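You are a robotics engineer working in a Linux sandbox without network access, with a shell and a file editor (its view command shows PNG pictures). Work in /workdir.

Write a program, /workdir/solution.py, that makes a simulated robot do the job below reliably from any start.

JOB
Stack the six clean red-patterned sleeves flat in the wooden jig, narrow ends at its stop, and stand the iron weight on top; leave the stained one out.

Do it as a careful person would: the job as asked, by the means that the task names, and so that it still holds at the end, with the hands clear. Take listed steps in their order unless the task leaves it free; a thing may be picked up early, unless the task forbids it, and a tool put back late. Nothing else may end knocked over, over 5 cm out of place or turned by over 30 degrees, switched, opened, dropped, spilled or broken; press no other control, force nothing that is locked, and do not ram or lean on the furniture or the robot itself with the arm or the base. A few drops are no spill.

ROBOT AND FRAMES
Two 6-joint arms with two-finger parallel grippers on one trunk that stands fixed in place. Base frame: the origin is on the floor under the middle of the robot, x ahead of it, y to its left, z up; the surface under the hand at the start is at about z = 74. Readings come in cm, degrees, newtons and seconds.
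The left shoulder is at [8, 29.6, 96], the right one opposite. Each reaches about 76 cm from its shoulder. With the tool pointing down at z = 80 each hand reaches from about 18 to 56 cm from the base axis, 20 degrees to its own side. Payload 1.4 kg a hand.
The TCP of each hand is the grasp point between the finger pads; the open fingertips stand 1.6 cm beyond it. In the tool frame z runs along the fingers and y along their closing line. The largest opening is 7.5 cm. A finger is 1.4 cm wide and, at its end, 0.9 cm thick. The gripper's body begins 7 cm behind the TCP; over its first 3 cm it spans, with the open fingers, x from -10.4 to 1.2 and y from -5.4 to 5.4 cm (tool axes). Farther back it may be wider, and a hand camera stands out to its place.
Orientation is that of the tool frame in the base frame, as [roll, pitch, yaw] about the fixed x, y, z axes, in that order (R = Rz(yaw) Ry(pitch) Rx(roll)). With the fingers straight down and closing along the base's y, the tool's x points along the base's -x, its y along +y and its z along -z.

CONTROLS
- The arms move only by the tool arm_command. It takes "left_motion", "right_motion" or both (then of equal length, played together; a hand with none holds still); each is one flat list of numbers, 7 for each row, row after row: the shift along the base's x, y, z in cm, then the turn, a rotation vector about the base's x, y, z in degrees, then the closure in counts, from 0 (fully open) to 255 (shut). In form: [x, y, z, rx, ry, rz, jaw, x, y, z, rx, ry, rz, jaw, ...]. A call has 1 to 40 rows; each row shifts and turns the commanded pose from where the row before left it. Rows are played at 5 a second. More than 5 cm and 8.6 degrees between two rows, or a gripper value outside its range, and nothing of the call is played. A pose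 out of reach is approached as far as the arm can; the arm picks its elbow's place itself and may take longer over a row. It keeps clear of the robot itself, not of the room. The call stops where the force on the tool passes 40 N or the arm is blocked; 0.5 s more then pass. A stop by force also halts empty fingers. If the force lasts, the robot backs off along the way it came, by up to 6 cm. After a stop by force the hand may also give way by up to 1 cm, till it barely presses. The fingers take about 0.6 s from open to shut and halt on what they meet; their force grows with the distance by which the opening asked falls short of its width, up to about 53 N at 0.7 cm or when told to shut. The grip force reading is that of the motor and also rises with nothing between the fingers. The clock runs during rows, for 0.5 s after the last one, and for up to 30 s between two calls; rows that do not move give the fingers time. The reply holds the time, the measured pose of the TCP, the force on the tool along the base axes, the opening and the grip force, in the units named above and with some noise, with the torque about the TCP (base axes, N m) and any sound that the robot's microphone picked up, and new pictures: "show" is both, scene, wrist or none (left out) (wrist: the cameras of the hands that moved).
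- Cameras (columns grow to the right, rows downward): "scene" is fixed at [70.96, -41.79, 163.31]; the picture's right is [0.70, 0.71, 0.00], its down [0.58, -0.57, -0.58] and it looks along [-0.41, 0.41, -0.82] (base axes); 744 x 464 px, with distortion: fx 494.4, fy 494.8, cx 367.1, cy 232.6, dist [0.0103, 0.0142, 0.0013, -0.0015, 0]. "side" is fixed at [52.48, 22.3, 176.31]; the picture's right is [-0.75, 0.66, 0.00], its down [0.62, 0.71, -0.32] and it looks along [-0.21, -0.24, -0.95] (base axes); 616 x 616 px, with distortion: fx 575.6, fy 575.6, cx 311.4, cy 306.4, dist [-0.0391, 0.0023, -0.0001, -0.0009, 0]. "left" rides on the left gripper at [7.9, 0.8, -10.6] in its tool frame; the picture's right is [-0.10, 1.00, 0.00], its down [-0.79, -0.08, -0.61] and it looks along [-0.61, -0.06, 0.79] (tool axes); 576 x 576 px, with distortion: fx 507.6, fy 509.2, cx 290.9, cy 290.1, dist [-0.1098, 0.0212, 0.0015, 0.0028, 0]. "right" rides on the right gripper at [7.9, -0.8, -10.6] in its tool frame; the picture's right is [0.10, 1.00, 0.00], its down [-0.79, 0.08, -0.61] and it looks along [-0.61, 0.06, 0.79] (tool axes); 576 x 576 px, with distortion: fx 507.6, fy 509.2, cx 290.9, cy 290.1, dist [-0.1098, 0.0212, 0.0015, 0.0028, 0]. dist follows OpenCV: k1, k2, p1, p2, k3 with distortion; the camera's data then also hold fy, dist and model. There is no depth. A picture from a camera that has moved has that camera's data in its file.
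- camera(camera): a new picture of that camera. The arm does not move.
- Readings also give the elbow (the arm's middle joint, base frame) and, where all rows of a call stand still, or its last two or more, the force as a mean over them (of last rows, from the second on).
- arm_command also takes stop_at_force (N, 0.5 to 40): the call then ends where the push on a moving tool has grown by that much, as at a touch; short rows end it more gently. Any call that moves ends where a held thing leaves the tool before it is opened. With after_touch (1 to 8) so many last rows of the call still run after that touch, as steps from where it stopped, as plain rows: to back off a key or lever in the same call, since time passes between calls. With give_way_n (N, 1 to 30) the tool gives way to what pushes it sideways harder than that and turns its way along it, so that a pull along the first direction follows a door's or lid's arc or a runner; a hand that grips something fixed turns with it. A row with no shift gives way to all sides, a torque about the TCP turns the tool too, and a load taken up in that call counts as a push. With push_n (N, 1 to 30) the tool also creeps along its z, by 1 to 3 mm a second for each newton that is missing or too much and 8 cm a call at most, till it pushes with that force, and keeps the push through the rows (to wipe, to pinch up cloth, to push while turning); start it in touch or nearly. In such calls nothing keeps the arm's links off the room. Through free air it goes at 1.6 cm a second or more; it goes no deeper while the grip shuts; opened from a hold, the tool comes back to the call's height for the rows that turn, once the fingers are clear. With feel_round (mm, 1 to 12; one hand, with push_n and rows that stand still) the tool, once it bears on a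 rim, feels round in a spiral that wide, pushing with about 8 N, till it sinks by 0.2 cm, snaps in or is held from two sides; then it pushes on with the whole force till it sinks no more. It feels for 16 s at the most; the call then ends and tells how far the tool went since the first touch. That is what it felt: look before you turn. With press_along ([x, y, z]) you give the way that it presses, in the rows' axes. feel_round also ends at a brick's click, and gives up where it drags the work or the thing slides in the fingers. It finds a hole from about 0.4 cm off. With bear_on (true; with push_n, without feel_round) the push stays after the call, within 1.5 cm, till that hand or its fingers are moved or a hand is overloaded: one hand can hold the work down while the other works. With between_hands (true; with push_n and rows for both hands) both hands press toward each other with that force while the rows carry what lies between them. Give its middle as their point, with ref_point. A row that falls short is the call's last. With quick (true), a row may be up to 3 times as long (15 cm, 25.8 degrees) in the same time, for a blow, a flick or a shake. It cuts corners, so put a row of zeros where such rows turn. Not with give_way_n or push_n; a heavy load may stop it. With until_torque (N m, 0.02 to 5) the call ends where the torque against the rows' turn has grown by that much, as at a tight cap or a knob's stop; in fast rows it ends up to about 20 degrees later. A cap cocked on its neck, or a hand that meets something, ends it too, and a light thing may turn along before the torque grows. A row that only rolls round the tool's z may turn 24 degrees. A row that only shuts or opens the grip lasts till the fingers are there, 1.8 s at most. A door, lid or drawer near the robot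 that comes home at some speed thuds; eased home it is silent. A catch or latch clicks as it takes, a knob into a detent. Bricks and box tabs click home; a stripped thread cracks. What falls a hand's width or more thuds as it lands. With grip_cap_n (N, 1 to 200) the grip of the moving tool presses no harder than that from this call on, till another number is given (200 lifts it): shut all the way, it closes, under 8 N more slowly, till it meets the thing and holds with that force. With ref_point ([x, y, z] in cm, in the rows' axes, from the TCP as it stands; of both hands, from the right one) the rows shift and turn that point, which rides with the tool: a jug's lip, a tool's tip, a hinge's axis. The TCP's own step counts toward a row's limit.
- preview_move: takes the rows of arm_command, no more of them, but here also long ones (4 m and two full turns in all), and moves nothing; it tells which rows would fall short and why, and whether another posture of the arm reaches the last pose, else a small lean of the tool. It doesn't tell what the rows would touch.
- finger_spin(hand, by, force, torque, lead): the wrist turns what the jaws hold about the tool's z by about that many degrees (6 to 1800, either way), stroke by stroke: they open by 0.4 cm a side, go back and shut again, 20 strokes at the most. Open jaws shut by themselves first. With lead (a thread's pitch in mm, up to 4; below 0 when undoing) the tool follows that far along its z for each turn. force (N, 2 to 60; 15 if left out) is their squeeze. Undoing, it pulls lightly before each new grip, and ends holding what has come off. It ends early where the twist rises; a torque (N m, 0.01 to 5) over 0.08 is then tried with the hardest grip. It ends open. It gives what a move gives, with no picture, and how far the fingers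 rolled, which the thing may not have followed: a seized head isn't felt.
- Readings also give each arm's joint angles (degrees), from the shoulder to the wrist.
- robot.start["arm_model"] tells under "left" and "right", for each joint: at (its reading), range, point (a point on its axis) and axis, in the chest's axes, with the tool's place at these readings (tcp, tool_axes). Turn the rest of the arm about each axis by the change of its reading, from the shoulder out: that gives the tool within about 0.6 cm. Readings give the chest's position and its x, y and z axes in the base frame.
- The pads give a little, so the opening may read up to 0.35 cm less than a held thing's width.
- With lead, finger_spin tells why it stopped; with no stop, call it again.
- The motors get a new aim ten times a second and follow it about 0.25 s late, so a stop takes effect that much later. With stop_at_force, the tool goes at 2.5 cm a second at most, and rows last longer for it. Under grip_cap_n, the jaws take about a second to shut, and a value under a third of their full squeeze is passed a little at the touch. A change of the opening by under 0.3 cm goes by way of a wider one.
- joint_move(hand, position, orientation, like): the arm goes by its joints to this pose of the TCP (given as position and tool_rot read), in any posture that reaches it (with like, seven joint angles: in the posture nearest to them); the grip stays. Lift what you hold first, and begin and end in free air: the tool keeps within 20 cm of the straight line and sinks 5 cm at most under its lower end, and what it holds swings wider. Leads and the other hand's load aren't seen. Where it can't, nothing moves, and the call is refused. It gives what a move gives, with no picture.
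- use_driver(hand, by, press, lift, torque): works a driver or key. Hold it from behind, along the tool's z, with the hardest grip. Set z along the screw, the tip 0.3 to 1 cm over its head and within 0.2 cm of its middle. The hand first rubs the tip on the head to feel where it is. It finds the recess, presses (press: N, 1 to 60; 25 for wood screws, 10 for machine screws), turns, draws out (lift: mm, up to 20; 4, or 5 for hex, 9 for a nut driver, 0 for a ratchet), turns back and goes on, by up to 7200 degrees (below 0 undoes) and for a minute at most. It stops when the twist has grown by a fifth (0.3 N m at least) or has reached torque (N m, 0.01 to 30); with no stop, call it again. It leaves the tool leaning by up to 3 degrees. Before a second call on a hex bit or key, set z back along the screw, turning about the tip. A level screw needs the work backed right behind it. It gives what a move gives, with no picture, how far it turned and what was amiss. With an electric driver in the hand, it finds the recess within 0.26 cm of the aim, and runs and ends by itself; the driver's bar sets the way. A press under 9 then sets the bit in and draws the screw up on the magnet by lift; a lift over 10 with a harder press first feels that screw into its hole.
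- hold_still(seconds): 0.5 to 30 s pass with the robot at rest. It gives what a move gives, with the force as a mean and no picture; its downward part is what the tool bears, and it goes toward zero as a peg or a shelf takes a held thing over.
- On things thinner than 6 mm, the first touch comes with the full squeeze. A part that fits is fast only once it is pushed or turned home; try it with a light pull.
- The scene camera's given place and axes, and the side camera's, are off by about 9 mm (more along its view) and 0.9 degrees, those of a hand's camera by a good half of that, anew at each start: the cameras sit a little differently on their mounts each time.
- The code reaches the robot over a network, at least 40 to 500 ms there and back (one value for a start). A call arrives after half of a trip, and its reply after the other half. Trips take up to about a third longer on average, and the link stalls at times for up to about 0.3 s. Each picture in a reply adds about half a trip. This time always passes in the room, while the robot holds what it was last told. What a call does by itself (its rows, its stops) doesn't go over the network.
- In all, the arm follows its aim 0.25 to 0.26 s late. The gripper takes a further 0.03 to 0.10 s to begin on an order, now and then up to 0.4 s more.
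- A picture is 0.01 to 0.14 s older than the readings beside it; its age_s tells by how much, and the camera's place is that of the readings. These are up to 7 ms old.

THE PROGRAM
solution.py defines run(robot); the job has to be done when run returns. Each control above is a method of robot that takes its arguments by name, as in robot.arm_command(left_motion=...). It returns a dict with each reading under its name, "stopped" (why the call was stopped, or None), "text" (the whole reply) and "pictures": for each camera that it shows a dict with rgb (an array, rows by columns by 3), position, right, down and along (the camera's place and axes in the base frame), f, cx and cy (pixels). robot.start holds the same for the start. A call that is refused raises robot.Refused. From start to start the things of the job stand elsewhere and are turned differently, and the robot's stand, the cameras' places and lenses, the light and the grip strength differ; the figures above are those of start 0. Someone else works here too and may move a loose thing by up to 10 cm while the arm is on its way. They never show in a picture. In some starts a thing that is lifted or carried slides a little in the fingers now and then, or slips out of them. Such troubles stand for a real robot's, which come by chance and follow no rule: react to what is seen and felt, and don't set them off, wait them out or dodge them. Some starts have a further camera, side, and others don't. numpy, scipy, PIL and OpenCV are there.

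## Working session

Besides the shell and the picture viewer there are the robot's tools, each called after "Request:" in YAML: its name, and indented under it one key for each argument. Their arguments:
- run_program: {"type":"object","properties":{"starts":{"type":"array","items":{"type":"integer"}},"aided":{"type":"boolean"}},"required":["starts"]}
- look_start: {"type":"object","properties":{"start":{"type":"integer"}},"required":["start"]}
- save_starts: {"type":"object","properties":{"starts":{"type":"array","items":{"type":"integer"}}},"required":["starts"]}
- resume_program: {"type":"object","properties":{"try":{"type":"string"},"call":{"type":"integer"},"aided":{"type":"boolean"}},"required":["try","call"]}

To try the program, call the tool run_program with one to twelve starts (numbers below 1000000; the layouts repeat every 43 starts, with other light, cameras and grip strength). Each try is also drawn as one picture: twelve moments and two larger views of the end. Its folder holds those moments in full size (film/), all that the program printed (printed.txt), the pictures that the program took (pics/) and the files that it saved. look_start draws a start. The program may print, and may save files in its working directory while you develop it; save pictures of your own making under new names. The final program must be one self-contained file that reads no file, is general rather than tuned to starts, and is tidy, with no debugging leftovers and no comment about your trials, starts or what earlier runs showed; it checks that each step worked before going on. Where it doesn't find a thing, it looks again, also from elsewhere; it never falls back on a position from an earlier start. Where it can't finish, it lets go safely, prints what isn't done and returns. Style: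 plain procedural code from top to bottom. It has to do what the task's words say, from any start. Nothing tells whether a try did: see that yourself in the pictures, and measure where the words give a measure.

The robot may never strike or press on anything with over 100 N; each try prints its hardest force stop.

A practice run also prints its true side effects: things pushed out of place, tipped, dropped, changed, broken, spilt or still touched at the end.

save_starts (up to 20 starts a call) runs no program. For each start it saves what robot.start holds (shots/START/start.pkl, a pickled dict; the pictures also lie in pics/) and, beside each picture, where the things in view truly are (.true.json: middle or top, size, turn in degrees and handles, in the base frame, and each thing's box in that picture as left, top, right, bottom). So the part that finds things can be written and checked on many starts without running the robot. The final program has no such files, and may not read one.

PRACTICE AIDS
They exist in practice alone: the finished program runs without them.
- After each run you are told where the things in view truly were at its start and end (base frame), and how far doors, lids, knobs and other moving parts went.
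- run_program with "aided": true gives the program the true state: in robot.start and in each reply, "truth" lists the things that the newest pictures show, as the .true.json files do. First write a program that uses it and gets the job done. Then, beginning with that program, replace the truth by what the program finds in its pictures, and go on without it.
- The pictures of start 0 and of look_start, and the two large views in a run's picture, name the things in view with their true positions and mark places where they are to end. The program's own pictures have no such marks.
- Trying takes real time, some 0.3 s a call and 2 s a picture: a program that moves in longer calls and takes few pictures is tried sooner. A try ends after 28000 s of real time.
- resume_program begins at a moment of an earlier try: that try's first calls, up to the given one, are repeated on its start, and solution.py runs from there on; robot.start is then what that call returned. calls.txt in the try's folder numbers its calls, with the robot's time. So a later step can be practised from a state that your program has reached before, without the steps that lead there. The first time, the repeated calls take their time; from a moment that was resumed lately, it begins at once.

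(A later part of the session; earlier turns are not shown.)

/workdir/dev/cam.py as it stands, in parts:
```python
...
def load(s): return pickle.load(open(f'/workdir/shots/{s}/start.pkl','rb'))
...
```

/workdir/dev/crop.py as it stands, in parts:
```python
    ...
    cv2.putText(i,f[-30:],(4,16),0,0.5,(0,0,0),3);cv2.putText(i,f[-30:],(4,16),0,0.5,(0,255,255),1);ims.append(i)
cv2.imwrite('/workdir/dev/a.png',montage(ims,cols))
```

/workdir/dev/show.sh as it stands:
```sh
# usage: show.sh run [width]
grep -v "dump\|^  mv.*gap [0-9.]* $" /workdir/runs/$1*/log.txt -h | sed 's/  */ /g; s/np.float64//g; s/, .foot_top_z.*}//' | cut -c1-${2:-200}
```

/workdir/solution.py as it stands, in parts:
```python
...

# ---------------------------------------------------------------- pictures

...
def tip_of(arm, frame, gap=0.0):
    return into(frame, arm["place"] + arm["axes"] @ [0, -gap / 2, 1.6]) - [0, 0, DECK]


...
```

```bash
cd /workdir; grep -B6 -A4 "stopped in row" runs/046_start0/log.txt | cut -c1-420; sh dev/show.sh 046_start11 170 | grep -v -E "slid|touch|dump|cam |short|HELD before| drag " | head -100; tail -32 runs/046_start11/log.txt | cut -c1-330
```

```text
  mv r t 19.9 err [-0.09 -0.06 -0.07] [-0.04  0.1  -0.25] F [-4.3 -2.9  3.6] gap 3.45 
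   slid [-0.1   0.34  0.13]
  mv r t 21.5 err [ 0.07 -0.05  0.06] [ 0.1  -0.03  0.09] F [-4.4 -4.   3.2] gap 3.45 
   slid [0.07 1.45 0.23]
  mv r t 23.9 err [-0.41 -0.3  -0.31] [-0.69  0.94  0.21] F [-1.1 -0.8  4.9] gap 3.45 
   shut 15.54 [15.33 -2.41  1.54] 0.16
  mv r t 27.3 err [ 0.04  2.47 -5.55] [ 0.19 -0.72  0.41] F [-1.1 -0.7  3.8] gap 0.17 stopped in row 4 (right hand): the force on the tool passed its limit at 40 N (the readings are from after the stop); the commanded pose is now the measured one
  mv r t 31.3 err [ 0.13  0.14 -0.41] [ 0.38 -0.22 -0.34] F [-1.5  1.7 -4.5] gap 0.17 
  mv r t 32.7 err [ 0.59 -0.14 -0.75] [-1.27  0.13 -2.17] F [-4.4  0.5  1.6] gap 0.17 
  mv r t 34.1 err [ 0.75 -0.3  -0.76] [-1.58 -0.1  -1.97] F [-3.5  2.3  2.3] gap 0.17 
  mv r t 37.0 err [ 0.09  0.06 -0.41] [ 0.66  0.22 -0.23] F [ 2.1 -4.6 -3.6] gap 0.17 
SLEEVE 0
 sleeve 0 [-0.22 16.53 -0.98] [-0. -0.01 0. 0.04 -0. 0.01] 134 [0.99 0.99] blot 0.0
 TRUE [-0.1 16.5 -0.6] z0.1 [ 0.5 23.5 -0.2] z0.1 s[ 0.2 30.5 0.6] z0.1 [-0.1 37.5 -0.4] z0.1 [ 0.5 44.5 0.2] z0.1 [ 0.2 51.5 -0.4] z0.1 [-0.1 58.5 0.6] z0.1
 shut 15.39 [15.1 -2.22 1.4 ] 0.15
 HELD low 0.16 tip [15.3 -3.3 2.5] NF [0.3 2.7 0.2] NN [ 0.4 -2.7 1.5] WN [27. -5.6 2.5] WF [27. 6.1 0.2] C [14. 0.2 1.1]
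 TRUE laid [ 0.4 -0.1 0.2] z0.3
 faults [0. 0.2 0. 0.1] [13 16 13 16] [-0.1 -0.1 -0.1 -0.1 0. 0. 0. 0.1 0.1]
SLEEVE 1
 sleeve 1 [ 0.41 23.53 0.08] [-0. 0.03 0. -0.13 0.01 -0.04] 165 [1.03 0.99] blot 0.0
 shut 15.13 [14.76 -2.19 1.44] 0.11
 HELD low 0.11 tip [15.2 -3.4 2.5] NF [0.5 2. 0.3] NN [ 0.6 -3.4 1.9] WN [27.3 -6.1 2.2] WF [27.2 5.7 0.3] C [14.2 -0.4 1.2]
 TRUE laid [ 0.5 -0.6 0.2] z0.4 [ 0.1 -0.3 0.9] z0.3
 faults [0. 0.01 0.1 0.12] [11 16 15 16] [0.2 0.2 0.2 0.1 0.2 0.2 0.2 0.3 0.2]
SLEEVE 2
 sleeve 2 [ 0.03 29.41 0.91] [ 0.08 -0.15 -0.1 -0.68 0.21 -0.24] 152 [1.02 1.01] blot 9.4375
 TRUE dragged s[-0.1 23.6 2.7] z0.1 [-0.1 37.5 -0.4] z0.1 [ 0.5 44.5 0.2] z0.1 [ 0.2 51.5 -0.4] z0.1 [-0.1 58.5 0.6] z0.1
 sleeve 2 [-0.26 23.76 2.64] [ 0.09 0.31 -0.03 -0.62 0.35 -0.19] 303 [0.96 1.01] blot 9.625
 TRUE dragged s[-0.5 17.2 3.8] z0.1 [-0.1 37.5 -0.4] z0.1 [ 0.5 44.5 0.2] z0.1 [ 0.2 51.5 -0.4] z0.1 [-0.1 58.5 0.6] z0.1
 sleeve 2 [-0.65 17.28 3.8 ] [ 0.05 0.26 0.05 -0.51 0.21 -0.15] 312 [0.93 1.01] blot 9.0625
 TRUE dragged s[-0.7 16.3 -0.4] z0.1 [-0.1 37.5 -0.4] z0.1 [ 0.5 44.5 0.2] z0.1 [ 0.2 51.5 -0.4] z0.1 [-0.1 58.5 0.6] z0.1
 sleeve 2 [-0.89 16.41 -0.42] [ 0.03 0.21 0.04 -0.43 0.16 -0.12] 297 [0.96 1.01] blot 11.4375
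SLEEVE 3
 sleeve 3 [-0.22 37.36 -0.94] [ 0. 0.01 0. -0.02 0.01 -0. ] 113 [1. 0.99] blot 0.0
 shut 15.33 [15.02 -2.64 1. ] 0.19
 HELD low 0.19 tip [15.3 -3.4 2.8] NF [0.6 2.4 0.3] NN [ 0.6 -3. 1.9] WN [27.3 -6.3 2.9] WF [27.4 5.4 0.3] C [14.3 -0.3 1.4]
 TRUE laid [ 0.6 -0.5 -0.2] z0.5 [ 0. -0.5 0.9] z0.4 [ 0. -0.3 1.1] z0.3
 faults [0. 0. 0.09 0.06] [13 16 14 16] [0.1 0.1 0.1 0.1 0.1 0.2 0.2 0.2 0.2]
SLEEVE 4
 sleeve 4 [ 0.16 44.98 -0.68] [ 0.07 -0.13 -0.09 -0.6 0.12 -0.3 ] 224 [1.01 1.01] blot 0.0
 TRUE dragged s[-0.7 16.3 -0.4] z0.1 [-0.1 37.6 0.4] z0.1 [ 0.2 51.3 -0.2] z0.1 [-0.2 58.5 0.6] z0.1
 sleeve 4 [-0.28 37.23 0.22] [ 0.07 -0.01 0.04 -0.4 0.33 -0.15] 230 [0.98 1.01] blot 0.0
 TRUE dragged s[-0.7 16.3 -0.4] z0.1 [-0.2 30.9 0. ] z0.1 [ 0.2 51.3 -0.2] z0.1 [-0.2 58.5 0.6] z0.1
 sleeve 4 [-0.42 30.82 0.24] [0.11 0.22 0.17 0.16 0.7 0.06] 217 [0.98 1.01] blot 0.0
 sleeve 4 [-0.32 30.8 -0.42] [-0.01 -0.04 -0.03 -0. -0.11 -0.01] 228 [0.98 1. ] blot 0.0
 shut 15.59 [15.72 -2.01 1.85] 0.15
 HELD low 0.15 tip [15.7 -3.4 2.5] NF [0.2 1.5 0.6] NN [ 0.6 -3.7 2.5] WN [27.4 -5.2 2.9] WF [26.6 6.4 0.3] C [14. -0.3 1.4]
 TRUE laid [ 0.2 -0.6 1.3] z0.5 [-0.1 -0.6 2.1] z0.5 [-0.1 -0.5 1.3] z0.4 [ 0. -0.2 1. ] z0.3
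 faults [0. 0.01 0.15 0.08] [13 16 13 16] [-0.2 -0.2 -0.2 -0.3 -0.2 -0.2 -0.2 -0.3 -0.3]
SLEEVE 5
 sleeve 5 [-0.05 52.17 -0.06] [ 0.07 -0.02 -0.13 -0.64 0.08 -0.26] 220 [0.98 1.01] blot 0.0
 TRUE dragged s[-0.7 16.3 -0.4] z0.1 [-0.1 44.4 0. ] z0.1 [-0.2 58.5 0.6] z0.1
 sleeve 5 [-0.29 44.51 -0.05] [ 0.06 0.04 0.04 -0.41 0.33 -0.18] 251 [1. 1.] blot 0.0
 TRUE dragged s[-0.7 16.3 -0.4] z0.1 [ 0. 37.4 0.2] z0.1 [-0.2 58.5 0.6] z0.1
 sleeve 5 [-0.17 37.3 0.35] [ 0.07 0.27 0.13 -0.2 0.48 -0.07] 314 [0.99 1.01] blot 0.0
 TRUE dragged s[-0.7 16.3 -0.4] z0.1 [-0.5 30.8 -0.4] z0.1 [-0.2 58.5 0.6] z0.1
 sleeve 5 [-0.68 30.88 -0.09] [0.13 0.33 0.18 0.21 0.79 0.07] 211 [0.99 1. ] blot 0.0
 sleeve 5 [-0.6 30.65 -0.81] [-0.01 -0. -0.04 -0.07 -0.14 -0.06] 349 [0.98 1.01] blot 0.0
 shut 15.43 [15.35 -2.26 1.38] 0.17
 HELD low 0.17 tip [15.3 -3.4 2.6] NF [0.2 2.7 0.2] NN [ 0.1 -2.6 1.8] WN [26.9 -5.9 2.6] WF [27. 5.9 0.4] C [13.8 0.1 1.3]
 TRUE laid [-0.1 -0.6 2.1] z0.4 [-0.1 -0.5 1.3] z0.3 [ 0. -0.2 0.9] z0.3 [ 0.1 0. -0.4] z0.6
 faults [0. 0.01 0.15 0.11] [13 16 14 16] [-0.5 -0.5 -0.4 -0.4 -0.4 -0.4 -0.4 -0.3 -0.3]
SLEEVE 6
 sleeve 6 [-0.17 59.56 0.76] [ 0. 0.01 -0.01 -0.06 0. -0.02] 261 [0.98 1.01] blot 0.0
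 TRUE dragged s[-0.7 16.3 -0.4] z0.1 [-0.2 49.8 -0.2] z0.1
 sleeve 6 [-0.4 50.24 -0.32] [ 0.06 0.22 0.09 -0.26 0.4 -0.13] 321 [1. 1.01] blot 0.0
 TRUE dragged s[-0.7 16.3 -0.4] z0.1 [-0.5 40.6 0. ] z0.1
 sleeve 6 [-0.67 40.3 -0.03] [ 0.07 0.24 0.12 -0.2 0.46 -0.09] 329 [1. 1.01] blot 0.0
 TRUE dragged s[-0.7 16.3 -0.4] z0.1 [-0.3 31.1 1.5] z0.1
 sleeve 6 [-0.53 30.98 1.64] [0.13 0.33 0.2 0.16 0.83 0.06] 224 [1. 1.] blot 0.0
 sleeve 6 [-0.47 31.16 0.92] [-0. 0.12 -0.05 -0.04 -0.15 -0.05] 540 [1. 0.99] blot 0.0
 shut 15.46 [15.61 -2.19 1.74] 0.17
 HELD low 0.17 tip [15.3 -3.3 2.5] NF [-0. 2.5 0.4] NN [ 0.1 -2.9 1.7] WN [26.9 -5.6 2.2] WF [26.6 6.2 0.4] C [13.7 0.1 1.2]
 TRUE laid [-0.1 -0.6 2.2] z0.5 [-0.1 -0.5 1.3] z0.3 [-0.1 -0.2 0.9] z0.6 [ 0. -0.2 0.9] z0.3 [-0.1 -0.1 0.9] z0.5
 faults [0. 0. 0.13 0.07] [12 16 14 16] [-0.6 -0.6 -0.6 -0.6 -0.6 -0.7 -0.7 -0.7 -0.7]
 sleeve 2 [-0.91 16.43 -0.45] [ 0.04 0.11 0.02 -0.23 0.15 -0.08] 313 [0.95 1.01] blot 11.5
 TRUE dragged s[-0.1 23. 0.2] z0.1
 sleeve 2 [-0.26 23.12 0.26] [ 0.05 0.12 0.03 -0.19 0.22 -0.09] 383 [0.98 1.01] blot 9.625
 TRUE dragged s[ 0.1 29.9 -0.2] z0.1
 sleeve 2 [-0.15 30.09 0.07] [ 0.06 0.29 0.06 -0.18 0.3 -0.08] 350 [1. 1.01] blot 9.625
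 scene weight [ 69.87 -10. 74. ] 0.8430511099251687 False [40.57 9.55 74. ]
 WEIGHT [70.1 -8.1 76.3] jig [40.25 11.4 76.3 ] {'tilt': 0 
 plan right 57 3 [ 69.87 -10. 74. ] [-6.61 40.1 ]
 knob [-3.5 1.4 0. ] 0.67 [ 0.59 1.57 -0.89]
 plan right 57 2 [70.46 -8.43 74. ] [-5.49 40.1 ]
 knob [-2.1 0. 0. ] 0.68 [-0.15 0.05 0.05]
 WEIGHT [70.2 -8. 76.3] jig [40.35 11.5 76.3 ] {'tilt': 0 ('tcp-knob', array([ 0.08, -0.34, -0.59]))
 mv r t 452.8 err [-1.12 -0.18 -1.45] [-1.11 3.5 0.51] F [-0.9 -0.2 -1.9] gap 2.69 stopped in row 6 (right hand): the arm was blocked; the commanded pose is now the measu
 mv r t 458.1 err [-1.03 -0.28 -1.04] [-0.69 2.87 0.58] F [-0.8 0.3 -2.2] gap 2.69 stopped in row 4 (right hand): the arm was blocked; the commanded pose is now the measu
 TRUE end [-0.1 -0.6 2. ] z0.5 [-0.1 -0.5 1.3] z0.3 [-0.1 -0.2 0.9] z0.6 [ 0. -0.2 0.9] z0.3 [-0.1 -0.1 0.9] z0.5 s[ 0.1 29.9 -0.2] z0.1
     short [-0.45  0.91 -0.  ] [ 4.  -5.2  3.6]
  mv l t 421.2 err [ 1.26 -1.27  1.39] [-3.01 -2.68 -0.01] F [ 4.1 -4.9  3.4] gap 0.0 
     short [-0.95  0.63 -0.  ] [ 4.1 -4.9  3.4]
  mv l t 423.1 err [ 1.68 -1.37  1.44] [-2.7  -3.82 -0.  ] F [ 3.6 -3.9  3.5] gap 0.0 
     short [-0.7   0.29 -0.  ] [ 3.6 -3.9  3.5]
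  mv l t 424.5 err [ 1.06 -0.55  0.07] [-1.19 -2.25  0.  ] F [-0.4  0.2 -2.9] gap 0.0 
     TRUE dragged s[ 0.1 29.9 -0.2] z0.1
  mv l t 426.5 err [ 0.05  0.02 -0.11] [-0.2  -0.21  0.21] F [ 6.2 -2.6  0.1] gap 7.47 
   dump 38
   cam [ 0.  0. -0.] [ 0.02 -0.2  -0.13  0.26 -0.02  0.16] 317 1.01
   sleeve 2 [-0.15 30.09  0.07] [ 0.06  0.29  0.06 -0.18  0.3  -0.08] 350 [1.   1.01] blot 9.625
  mv l t 429.7 err [ 0.75 -0.27  0.37] [-0.41 -2.04 -0.54] F [-0.6 -0.1 -1.8] gap 7.47 
  mv r t 431.7 err [0.27 0.27 0.31] [ 1.04 -1.21 -0.71] F [ 4.3 -1.6  2.2] gap 7.5 
   scene weight [ 69.87 -10.    74.  ] 0.8430511099251687 False [40.57  9.55 74.  ]
     WEIGHT [70.1 -8.1 76.3] jig [40.25 11.4  76.3 ] {'tilt': 0, 'foot_top_z': [74.0, 78.6]} 
   plan right 57 3 [ 69.87 -10.    74.  ] [-6.61 40.1 ]
  mv r t 438.0 err [-0.46  0.22 -0.21] [-0.08  0.82  0.61] F [-7.  -2.9  0.7] gap 7.5 
  mv r t 439.5 err [-0.26 -0.17 -0.45] [-0.7   0.58 -0.21] F [0.5 0.7 2. ] gap 7.5 
   dump 39
   knob [-3.5  1.4  0. ] 0.67 [ 0.59  1.57 -0.89]
   plan right 57 2 [70.46 -8.43 74.  ] [-5.49 40.1 ]
  mv r t 443.2 err [0.18 0.24 0.47] [ 0.39 -0.43  0.76] F [-11.2  -4.1   1.4] gap 7.5 
   dump 40
   knob [-2.1  0.   0. ] 0.68 [-0.15  0.05  0.05]
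  mv r t 444.9 err [ 0.27 -0.1   0.31] [ 0.12 -0.12 -0.04] F [-12.9  -6.    2.1] gap 7.5 
  mv r t 446.1 err [-0.12  0.05 -0.1 ] [-0.01  0.09  0.  ] F [-14.8  -5.9   2.7] gap 7.5 
     WEIGHT [70.2 -8.  76.3] jig [40.35 11.5  76.3 ] {'tilt': 0, 'foot_top_z': [74.0, 78.6]} ('tcp-knob', array([ 0.08, -0.34, -0.59]))
  mv r t 450.5 err [-1.88 -0.73 -5.05] [-2.46  6.57  0.3 ] F [-1.8 -1.2 -7.7] gap 2.69 
  mv r t 452.8 err [-1.12 -0.18 -1.45] [-1.11  3.5   0.51] F [-0.9 -0.2 -1.9] gap 2.69 stopped in row 6 (right hand): the arm was blocked; the commanded pose is now the measured one
  mv r t 458.1 err [-1.03 -0.28 -1.04] [-0.69  2.87  0.58] F [-0.8  0.3 -2.2] gap 2.69 stopped in row 4 (right hand): the arm was blocked; the commanded pose is now the measured one
  mv r t 463.0 err [ 1.95 -0.06  1.52] [-2.43 -7.52 -1.91] F [-0.3  0.3 -8.6] gap 2.69 
     TRUE end [-0.1 -0.6  2. ] z0.5 [-0.1 -0.5  1.3] z0.3 [-0.1 -0.2  0.9] z0.6 [ 0.  -0.2  0.9] z0.3 [-0.1 -0.1  0.9] z0.5 s[ 0.1 29.9 -0.2] z0.1
```

```bash
cd /workdir; sh dev/show.sh 046_start13 170 | grep -v -E "slid|touch|dump|cam |short|HELD before| drag " | head -120
```

```text
SLEEVE 0
 sleeve 0 [-0.27 16.56 -1. ] [-0.02 -0.02 0.01 0.08 -0.04 -0. ] 138 [0.98 0.99] blot 0.0
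 TRUE [-0.1 16.5 -0.6] z0.1 [ 0.5 23.5 -0.2] z0.1 s[ 0.2 30.5 0.6] z0.1 [-0.1 37.5 -0.4] z0.1 [ 0.5 44.5 0.2] z0.1 [ 0.2 51.5 -0.4] z0.1 [-0.2 58.5 0.6] z0.1
 shut 15.39 [15.33 -2.24 1.69] 0.14
 HELD low 0.14 tip [15.2 -3.4 2.5] NF [-0. 3. 0.2] NN [-0.1 -2.4 1.5] WN [26.4 -6.1 2.4] WF [26.8 5.7 0.2] C [13.6 0.1 1.2]
 TRUE laid [-0.1 0.2 -1.3] z0.5
 faults [0. 1.02 0. 0.87] [13 16 14 16] [-0.4 -0.4 -0.4 -0.4 -0.3 -0.3 -0.2 -0.2 -0.1]
SLEEVE 1
 sleeve 1 [ 0.3 24.16 -2.73] [-0. 0.07 -0.01 -0.35 -0.01 -0.16] 158 [1.01 0.99] blot 0.0
 shut 15.38 [15.26 -2.19 1.77] 0.14
 HELD low 0.14 tip [15.4 -3.4 2.6] NF [0.4 2.4 0.3] NN [ 0.3 -2.9 2. ] WN [27. -6.3 3.5] WF [27.2 5.2 0.2] C [14. -0.3 1.6]
 TRUE laid [ 0.4 -0.6 -0. ] z0.6 [-0.1 0.1 -0.9] z0.5
 faults [0. 0.16 0.1 0.15] [12 14 13 16] [0.1 0.1 0.1 0.1 0.1 0.2 0.2 0.2 0.2]
SLEEVE 2
 sleeve 2 [ 0.09 29.93 -0.75] [ 0.05 0.15 -0.09 -0.46 0.03 -0.2 ] 207 [1. 1.01] blot 7.5
 TRUE dragged s[-0.2 23.5 0.2] z0.1 [-0.1 37.4 -0.1] z0.1 [ 0.5 44.5 0.2] z0.1 [ 0.2 51.5 -0.4] z0.1 [-0.2 58.5 0.6] z0.1
 sleeve 2 [-0.35 23.72 0.04] [ 0.09 0.32 0.02 -0.61 0.4 -0.21] 258 [1.02 1.01] blot 7.0625
 TRUE dragged s[-1. 15.9 0.4] z0.1 [-0.1 37.4 -0.1] z0.1 [ 0.5 44.5 0.2] z0.1 [ 0.2 51.5 -0.4] z0.1 [-0.2 58.5 0.6] z0.1
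 sleeve 2 [-1.18 16.01 0.27] [ 0.05 0.17 0.07 -0.34 0.32 -0.17] 263 [0.97 1.01] blot 8.0625
SLEEVE 3
 sleeve 3 [-0.29 36.87 -0.22] [ 0.06 -0.1 -0.1 -0.69 0.12 -0.22] 162 [0.98 1.01] blot 0.0
 TRUE dragged s[-1. 15.9 0.4] z0.1 [-0.1 30.4 4.5] z0.1 [ 0.4 44.2 0.6] z0.1 [ 0.2 51.5 -0.5] z0.1 [-0.2 58.5 0.6] z0.1
 sleeve 3 [-0.32 30.58 4.5 ] [ 0.13 0.35 0.17 -0.45 0.84 -0.15] 141 [0.98 1. ] blot 0.0
 sleeve 3 [-0.24 29.84 4.12] [-0. 0.03 -0.02 -0.05 -0.09 -0.03] 111 [0.96 0.99] blot 0.0
 shut 15.33 [15.45 -2.03 2.13] 0.15
 HELD low 0.15 tip [15.1 -3.3 2.6] NF [0.3 2.3 0.3] NN [ 0.3 -3.1 1.7] WN [27. -5.8 3.8] WF [27. 5.6 0.3] C [14. -0.2 1.5]
 TRUE laid [ 0.4 -0.6 -0. ] z0.6 [ 0.3 -0.4 -0. ] z1.5 [-0.1 0.1 -0.9] z0.5
 faults [0. 0.2 0.12 0.03] [12 14 14 16] [ 0.2 0.2 0.1 0.1 0.1 0.1 0. -0.1 -0.1]
SLEEVE 4
 sleeve 4 [ 0.32 44.13 1.16] [ 0.05 -0.06 -0.07 -0.45 0.06 -0.23] 198 [1.02 1.01] blot 0.0
 TRUE dragged s[-1. 15.9 0.4] z0.1 [ 0.4 37.1 0.2] z0.1 [ 0.2 51.5 -0.4] z0.1 [-0.2 58.5 0.6] z0.1
 sleeve 4 [ 0.16 37.36 0.12] [ 0.05 0.11 0. -0.4 0.23 -0.13] 221 [0.98 1.01] blot 0.0
 TRUE dragged s[-1. 15.9 0.4] z0.1 [-0.1 30.5 0.2] z0.1 [ 0.2 51.5 -0.4] z0.1 [-0.2 58.5 0.6] z0.1
 sleeve 4 [-0.34 30.68 0.26] [0.1 0.04 0.15 0.07 0.68 0.03] 193 [1.01 1.01] blot 0.0
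 sleeve 4 [-0.22 29.98 -0.15] [-0. -0.05 0.01 -0.01 -0.02 0. ] 235 [1. 1.] blot 0.0
 shut 15.51 [15.64 -1.85 2.24] 0.14
 HELD low 0.14 tip [15.4 -3.3 2.5] NF [0.1 2.2 0.3] NN [ 0.2 -3.1 1.9] WN [27. -5.8 3.1] WF [26.9 5.9 0.3] C [13.9 -0.2 1.5]
 TRUE laid [ 0.2 -0.5 0. ] z1.4 [ 0.1 -0.5 0. ] z1.4 [ 0.4 -0.5 0. ] z0.6 [-0.1 0.1 -0.9] z0.5
 faults [0. 0.59 0.15 0.47] [12 12 15 16] [-0.2 -0.3 -0.3 -0.3 -0.3 -0.3 -0.3 -0.3 -0.4]
SLEEVE 5
 sleeve 5 [-0.04 51.47 -0.33] [ 0.04 0.1 -0.04 -0.3 0.11 -0.12] 202 [1.02 1.01] blot 0.0
 TRUE dragged s[-1. 15.9 0.4] z0.1 [ 0.3 44.2 0. ] z0.1 [-0.2 58.5 0.6] z0.1
 sleeve 5 [ 0.08 44.43 0.1 ] [ 0.05 0.12 -0.03 -0.42 0.18 -0.15] 249 [1. 1.01] blot 0.0
 TRUE dragged s[-1. 15.9 0.4] z0.1 [ 0.2 36.9 0.4] z0.1 [-0.2 58.5 0.6] z0.1
 sleeve 5 [ 0.05 37.43 0.56] [ 0.04 0.27 0.05 -0.14 0.25 -0.05] 294 [1. 1.02] blot 0.0
 TRUE dragged s[-1. 15.9 0.4] z0.1 [ 0.3 30.3 -1.3] z0.1 [-0.2 58.5 0.6] z0.1
 sleeve 5 [ 0.1 30.48 -1.27] [0.1 0. 0.15 0.11 0.68 0.05] 182 [0.99 1.01] blot 0.0
 sleeve 5 [ 0.11 30.05 -1.95] [-0. 0. -0.03 -0.01 -0.07 -0.02] 345 [0.99 1. ] blot 0.0
 shut 15.34 [15.56 -1.85 2.23] 0.17
 HELD low 0.15 tip [15.2 -3.3 2.5] NF [0.2 2.3 0.3] NN [ 0.3 -3. 2.1] WN [27. -5.8 3.1] WF [27. 5.8 0.3] C [13.9 -0.2 1.5]
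 TRUE laid [ 0.2 -0.6 0.3] z1.4 [ 0.1 -0.5 0. ] z1.4 [ 0.1 -0.5 0. ] z1.3 [ 0.4 -0.5 0. ] z0.6 [-0.1 0.2 -1. ] z0.5
 faults [0. 1.67 0.24 1.56] [12 13 15 16] [-0.3 -0.4 -0.3 -0.4 -0.4 -0.4 -0.4 -0.4 -0.4]
SLEEVE 6
 sleeve 6 [-0.32 58.46 0.77] [ 0.05 0.11 -0.05 -0.45 0.15 -0.17] 236 [1. 1.01] blot 0.0
 TRUE dragged [ 0.1 46.7 13.8] z0.1
 sleeve 6 [-0.04 47.07 13.98] [ 0.02 0.37 -0.01 -0.12 0.08 -0.05] 346 [1.01 1. ] blot 0.0
 TRUE dragged s[-1. 15.9 0.4] z0.1 [-0.4 39.6 0.4] z0.1
 sleeve 6 [-0.61 40.53 0.37] [ 0.05 0.35 0.04 -0.18 0.26 -0.06] 311 [1.01 1.02] blot 0.0
 TRUE dragged s[-1. 15.9 0.4] z0.1 [-0.1 34. 0.4] z0.1
 sleeve 6 [-0.27 35.24 0.42] [ 0.05 0.35 0.08 -0.15 0.36 -0.06] 269 [0.99 1.01] blot 0.0
 TRUE dragged s[-1. 15.9 0.4] z0.1 [-0.2 29.5 -0.4] z0.1
 sleeve 6 [-0.42 29.65 -0.34] [ 0.12 -0.12 0.13 0.28 0.73 0.11] 173 [1.01 1.01] blot 0.0
 sleeve 6 [-0.38 29.41 -0.96] [-0. 0.15 -0.04 -0.05 -0.13 -0.06] 525 [1. 1.] blot 0.0
 shut 15.61 [15.91 -1.91 2.51] 0.13
 HELD low 0.13 tip [15.4 -3.5 2.5] NF [-0.1 2.1 0.4] NN [-0. -3.3 1.7] WN [26.8 -5.7 3. ] WF [26.6 5.9 0.3] C [13.7 -0.2 1.4]
 TRUE laid [-0. -0.5 0.4] z1.3 [ 0.2 -0.5 0. ] z1.2 [ 0.1 -0.5 0. ] z1.1 [ 0.1 -0.5 0. ] z1.1 [ 0.4 -0.5 0. ] z0.6 [-0.1 0.2 -1.1] z0.5
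 faults [0. 1.41 0.17 1.32] [12 13 14 16] [-0.5 -0.5 -0.5 -0.5 -0.5 -0.6 -0.5 -0.5 -0.5]
 sleeve 2 [-1.39 15.33 1.62] [ 0.05 0.16 0.07 -0.32 0.32 -0.19] 268 [0.96 1. ] blot 8.5
 TRUE dragged s[-0.6 22.8 0.4] z0.1
 sleeve 2 [-0.78 22.88 0.44] [ 0.06 0.16 0.07 -0.23 0.34 -0.1 ] 330 [1.01 1.01] blot 7.625
 TRUE dragged s[-0.2 30.2 2.4] z0.1
 sleeve 2 [-0.39 30.38 2.36] [ 0.06 0.26 0.11 -0.27 0.41 -0.1 ] 331 [1.02 1. ] blot 6.625
 scene weight [64.7 9.16 74. ] 0.8130701864902359 False [35.51 18.49 74. ]
 WEIGHT [64.6 9.7 76.3] jig [34.75 19.2 76.3 ] {'tilt': 0 
 plan left 40 3 [64.7 9.16 74. ] [-19.54 -46.75]
 knob [-0.7 1.4 0. ] 0.81 [ 0.22 0.9 -0.46]
 plan left 40 3 [64.92 10.06 74. ] [-18.69 -46.75]
 knob [0. 0.7 0. ] 0.74 [-0.2 0.21 0.33]
 WEIGHT [64.6 9.7 76.3] jig [34.75 19.2 76.3 ] {'tilt': 0 ('tcp-knob', array([0.18, 0.45, 0.44]))
 WEIGHT [64. 9.8 82.4] jig [34.15 19.3 82.4 ] {'tilt': 2 ('tcp-knob', array([0.38, 0.4 , 0.78]))
 WEIGHT [ 43.1 -10.6 83.8] jig [13.25 -1.1 83.8 ] {'tilt': 1 ('tcp-knob', array([0.34, 0.17, 0.68]))
 WEIGHT [ 43.4 -10.3 82.1] jig [13.55 -0.8 82.1 ] {'tilt': 0 ('tcp-knob', array([0.46, 0.39, 0.49]))
 WEIGHT [ 43.5 -10.4 80.5] jig [13.65 -0.9 80.5 ] {'tilt': 0 ('tcp-knob', array([0.19, 0.29, 0.55]))
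 WEIGHT [ 43.5 -10.5 79.2] jig [13.65 -1. 79.2 ] {'tilt': 0 ('tcp-knob', array([0.39, 0.29, 0.63]))
 WEIGHT [ 43.5 -10.5 78.2] jig [13.65 -1. 78.2 ] {'tilt': 1 ('tcp-knob', array([0.41, 0.2 , 0.73]))
 scene weight [ 43.2 -10.84 75.8 ] 0.9163727634310233 True [13.84 -1.32 75.8 ]
 WEIGHT [ 43. -10. 77.8] jig [13.15 -0.5 77.8 ] {'tilt': 0 
 TRUE end [-0.1 -0.5 0.4] z0.8 [ 0.2 -0.5 0. ] z0.7 [ 0.1 -0.5 0. ] z0.5 [ 0.4 -0.5 0. ] z0.3 [-0.1 0.2 -1.1] z0.3 s[-0.2 30.2 2.4] z0.1
```

```bash
cd /workdir; ls runs/046_start13/*check* runs/046_start13/*nolook*; python3 - <<'E'
import pickle,glob,cv2,numpy as np,sys
sys.path.insert(0,'/workdir')
from solution import *
ims=[]
for f in sorted(glob.glob('runs/046_start13/d*.pkl')):
    arm,job=pickle.load(open(f,'rb'))
    if 'jig' not in job or arm['name']!='right': continue
    t=tip_of(arm,job['jig'])
    if t[1]<0 and job['stacked'] in (2,3,6):
        im=arm['reply']['pictures']['right']['rgb'][...,::-1].copy(); cv2.putText(im,'%s n=%d'%(f[-7:],job['stacked']),(5,20),0,0.7,(0,255,255),2); ims.append(im)
print(len(ims))
cv2.imwrite('dev/a.png',np.vstack([np.hstack(ims[0::2]),np.hstack(ims[1::2])]))
E
```

```text
runs/046_start13/v02_check.jpg
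runs/046_start13/v04_check.jpg
runs/046_start13/v11_nolook.jpg
runs/046_start13/v12_check.jpg
runs/046_start13/v17_nolook.jpg
runs/046_start13/v18_check.jpg
runs/046_start13/v24_nolook.jpg
runs/046_start13/v25_check.jpg
runs/046_start13/v32_nolook.jpg
runs/046_start13/v33_check.jpg
6
```

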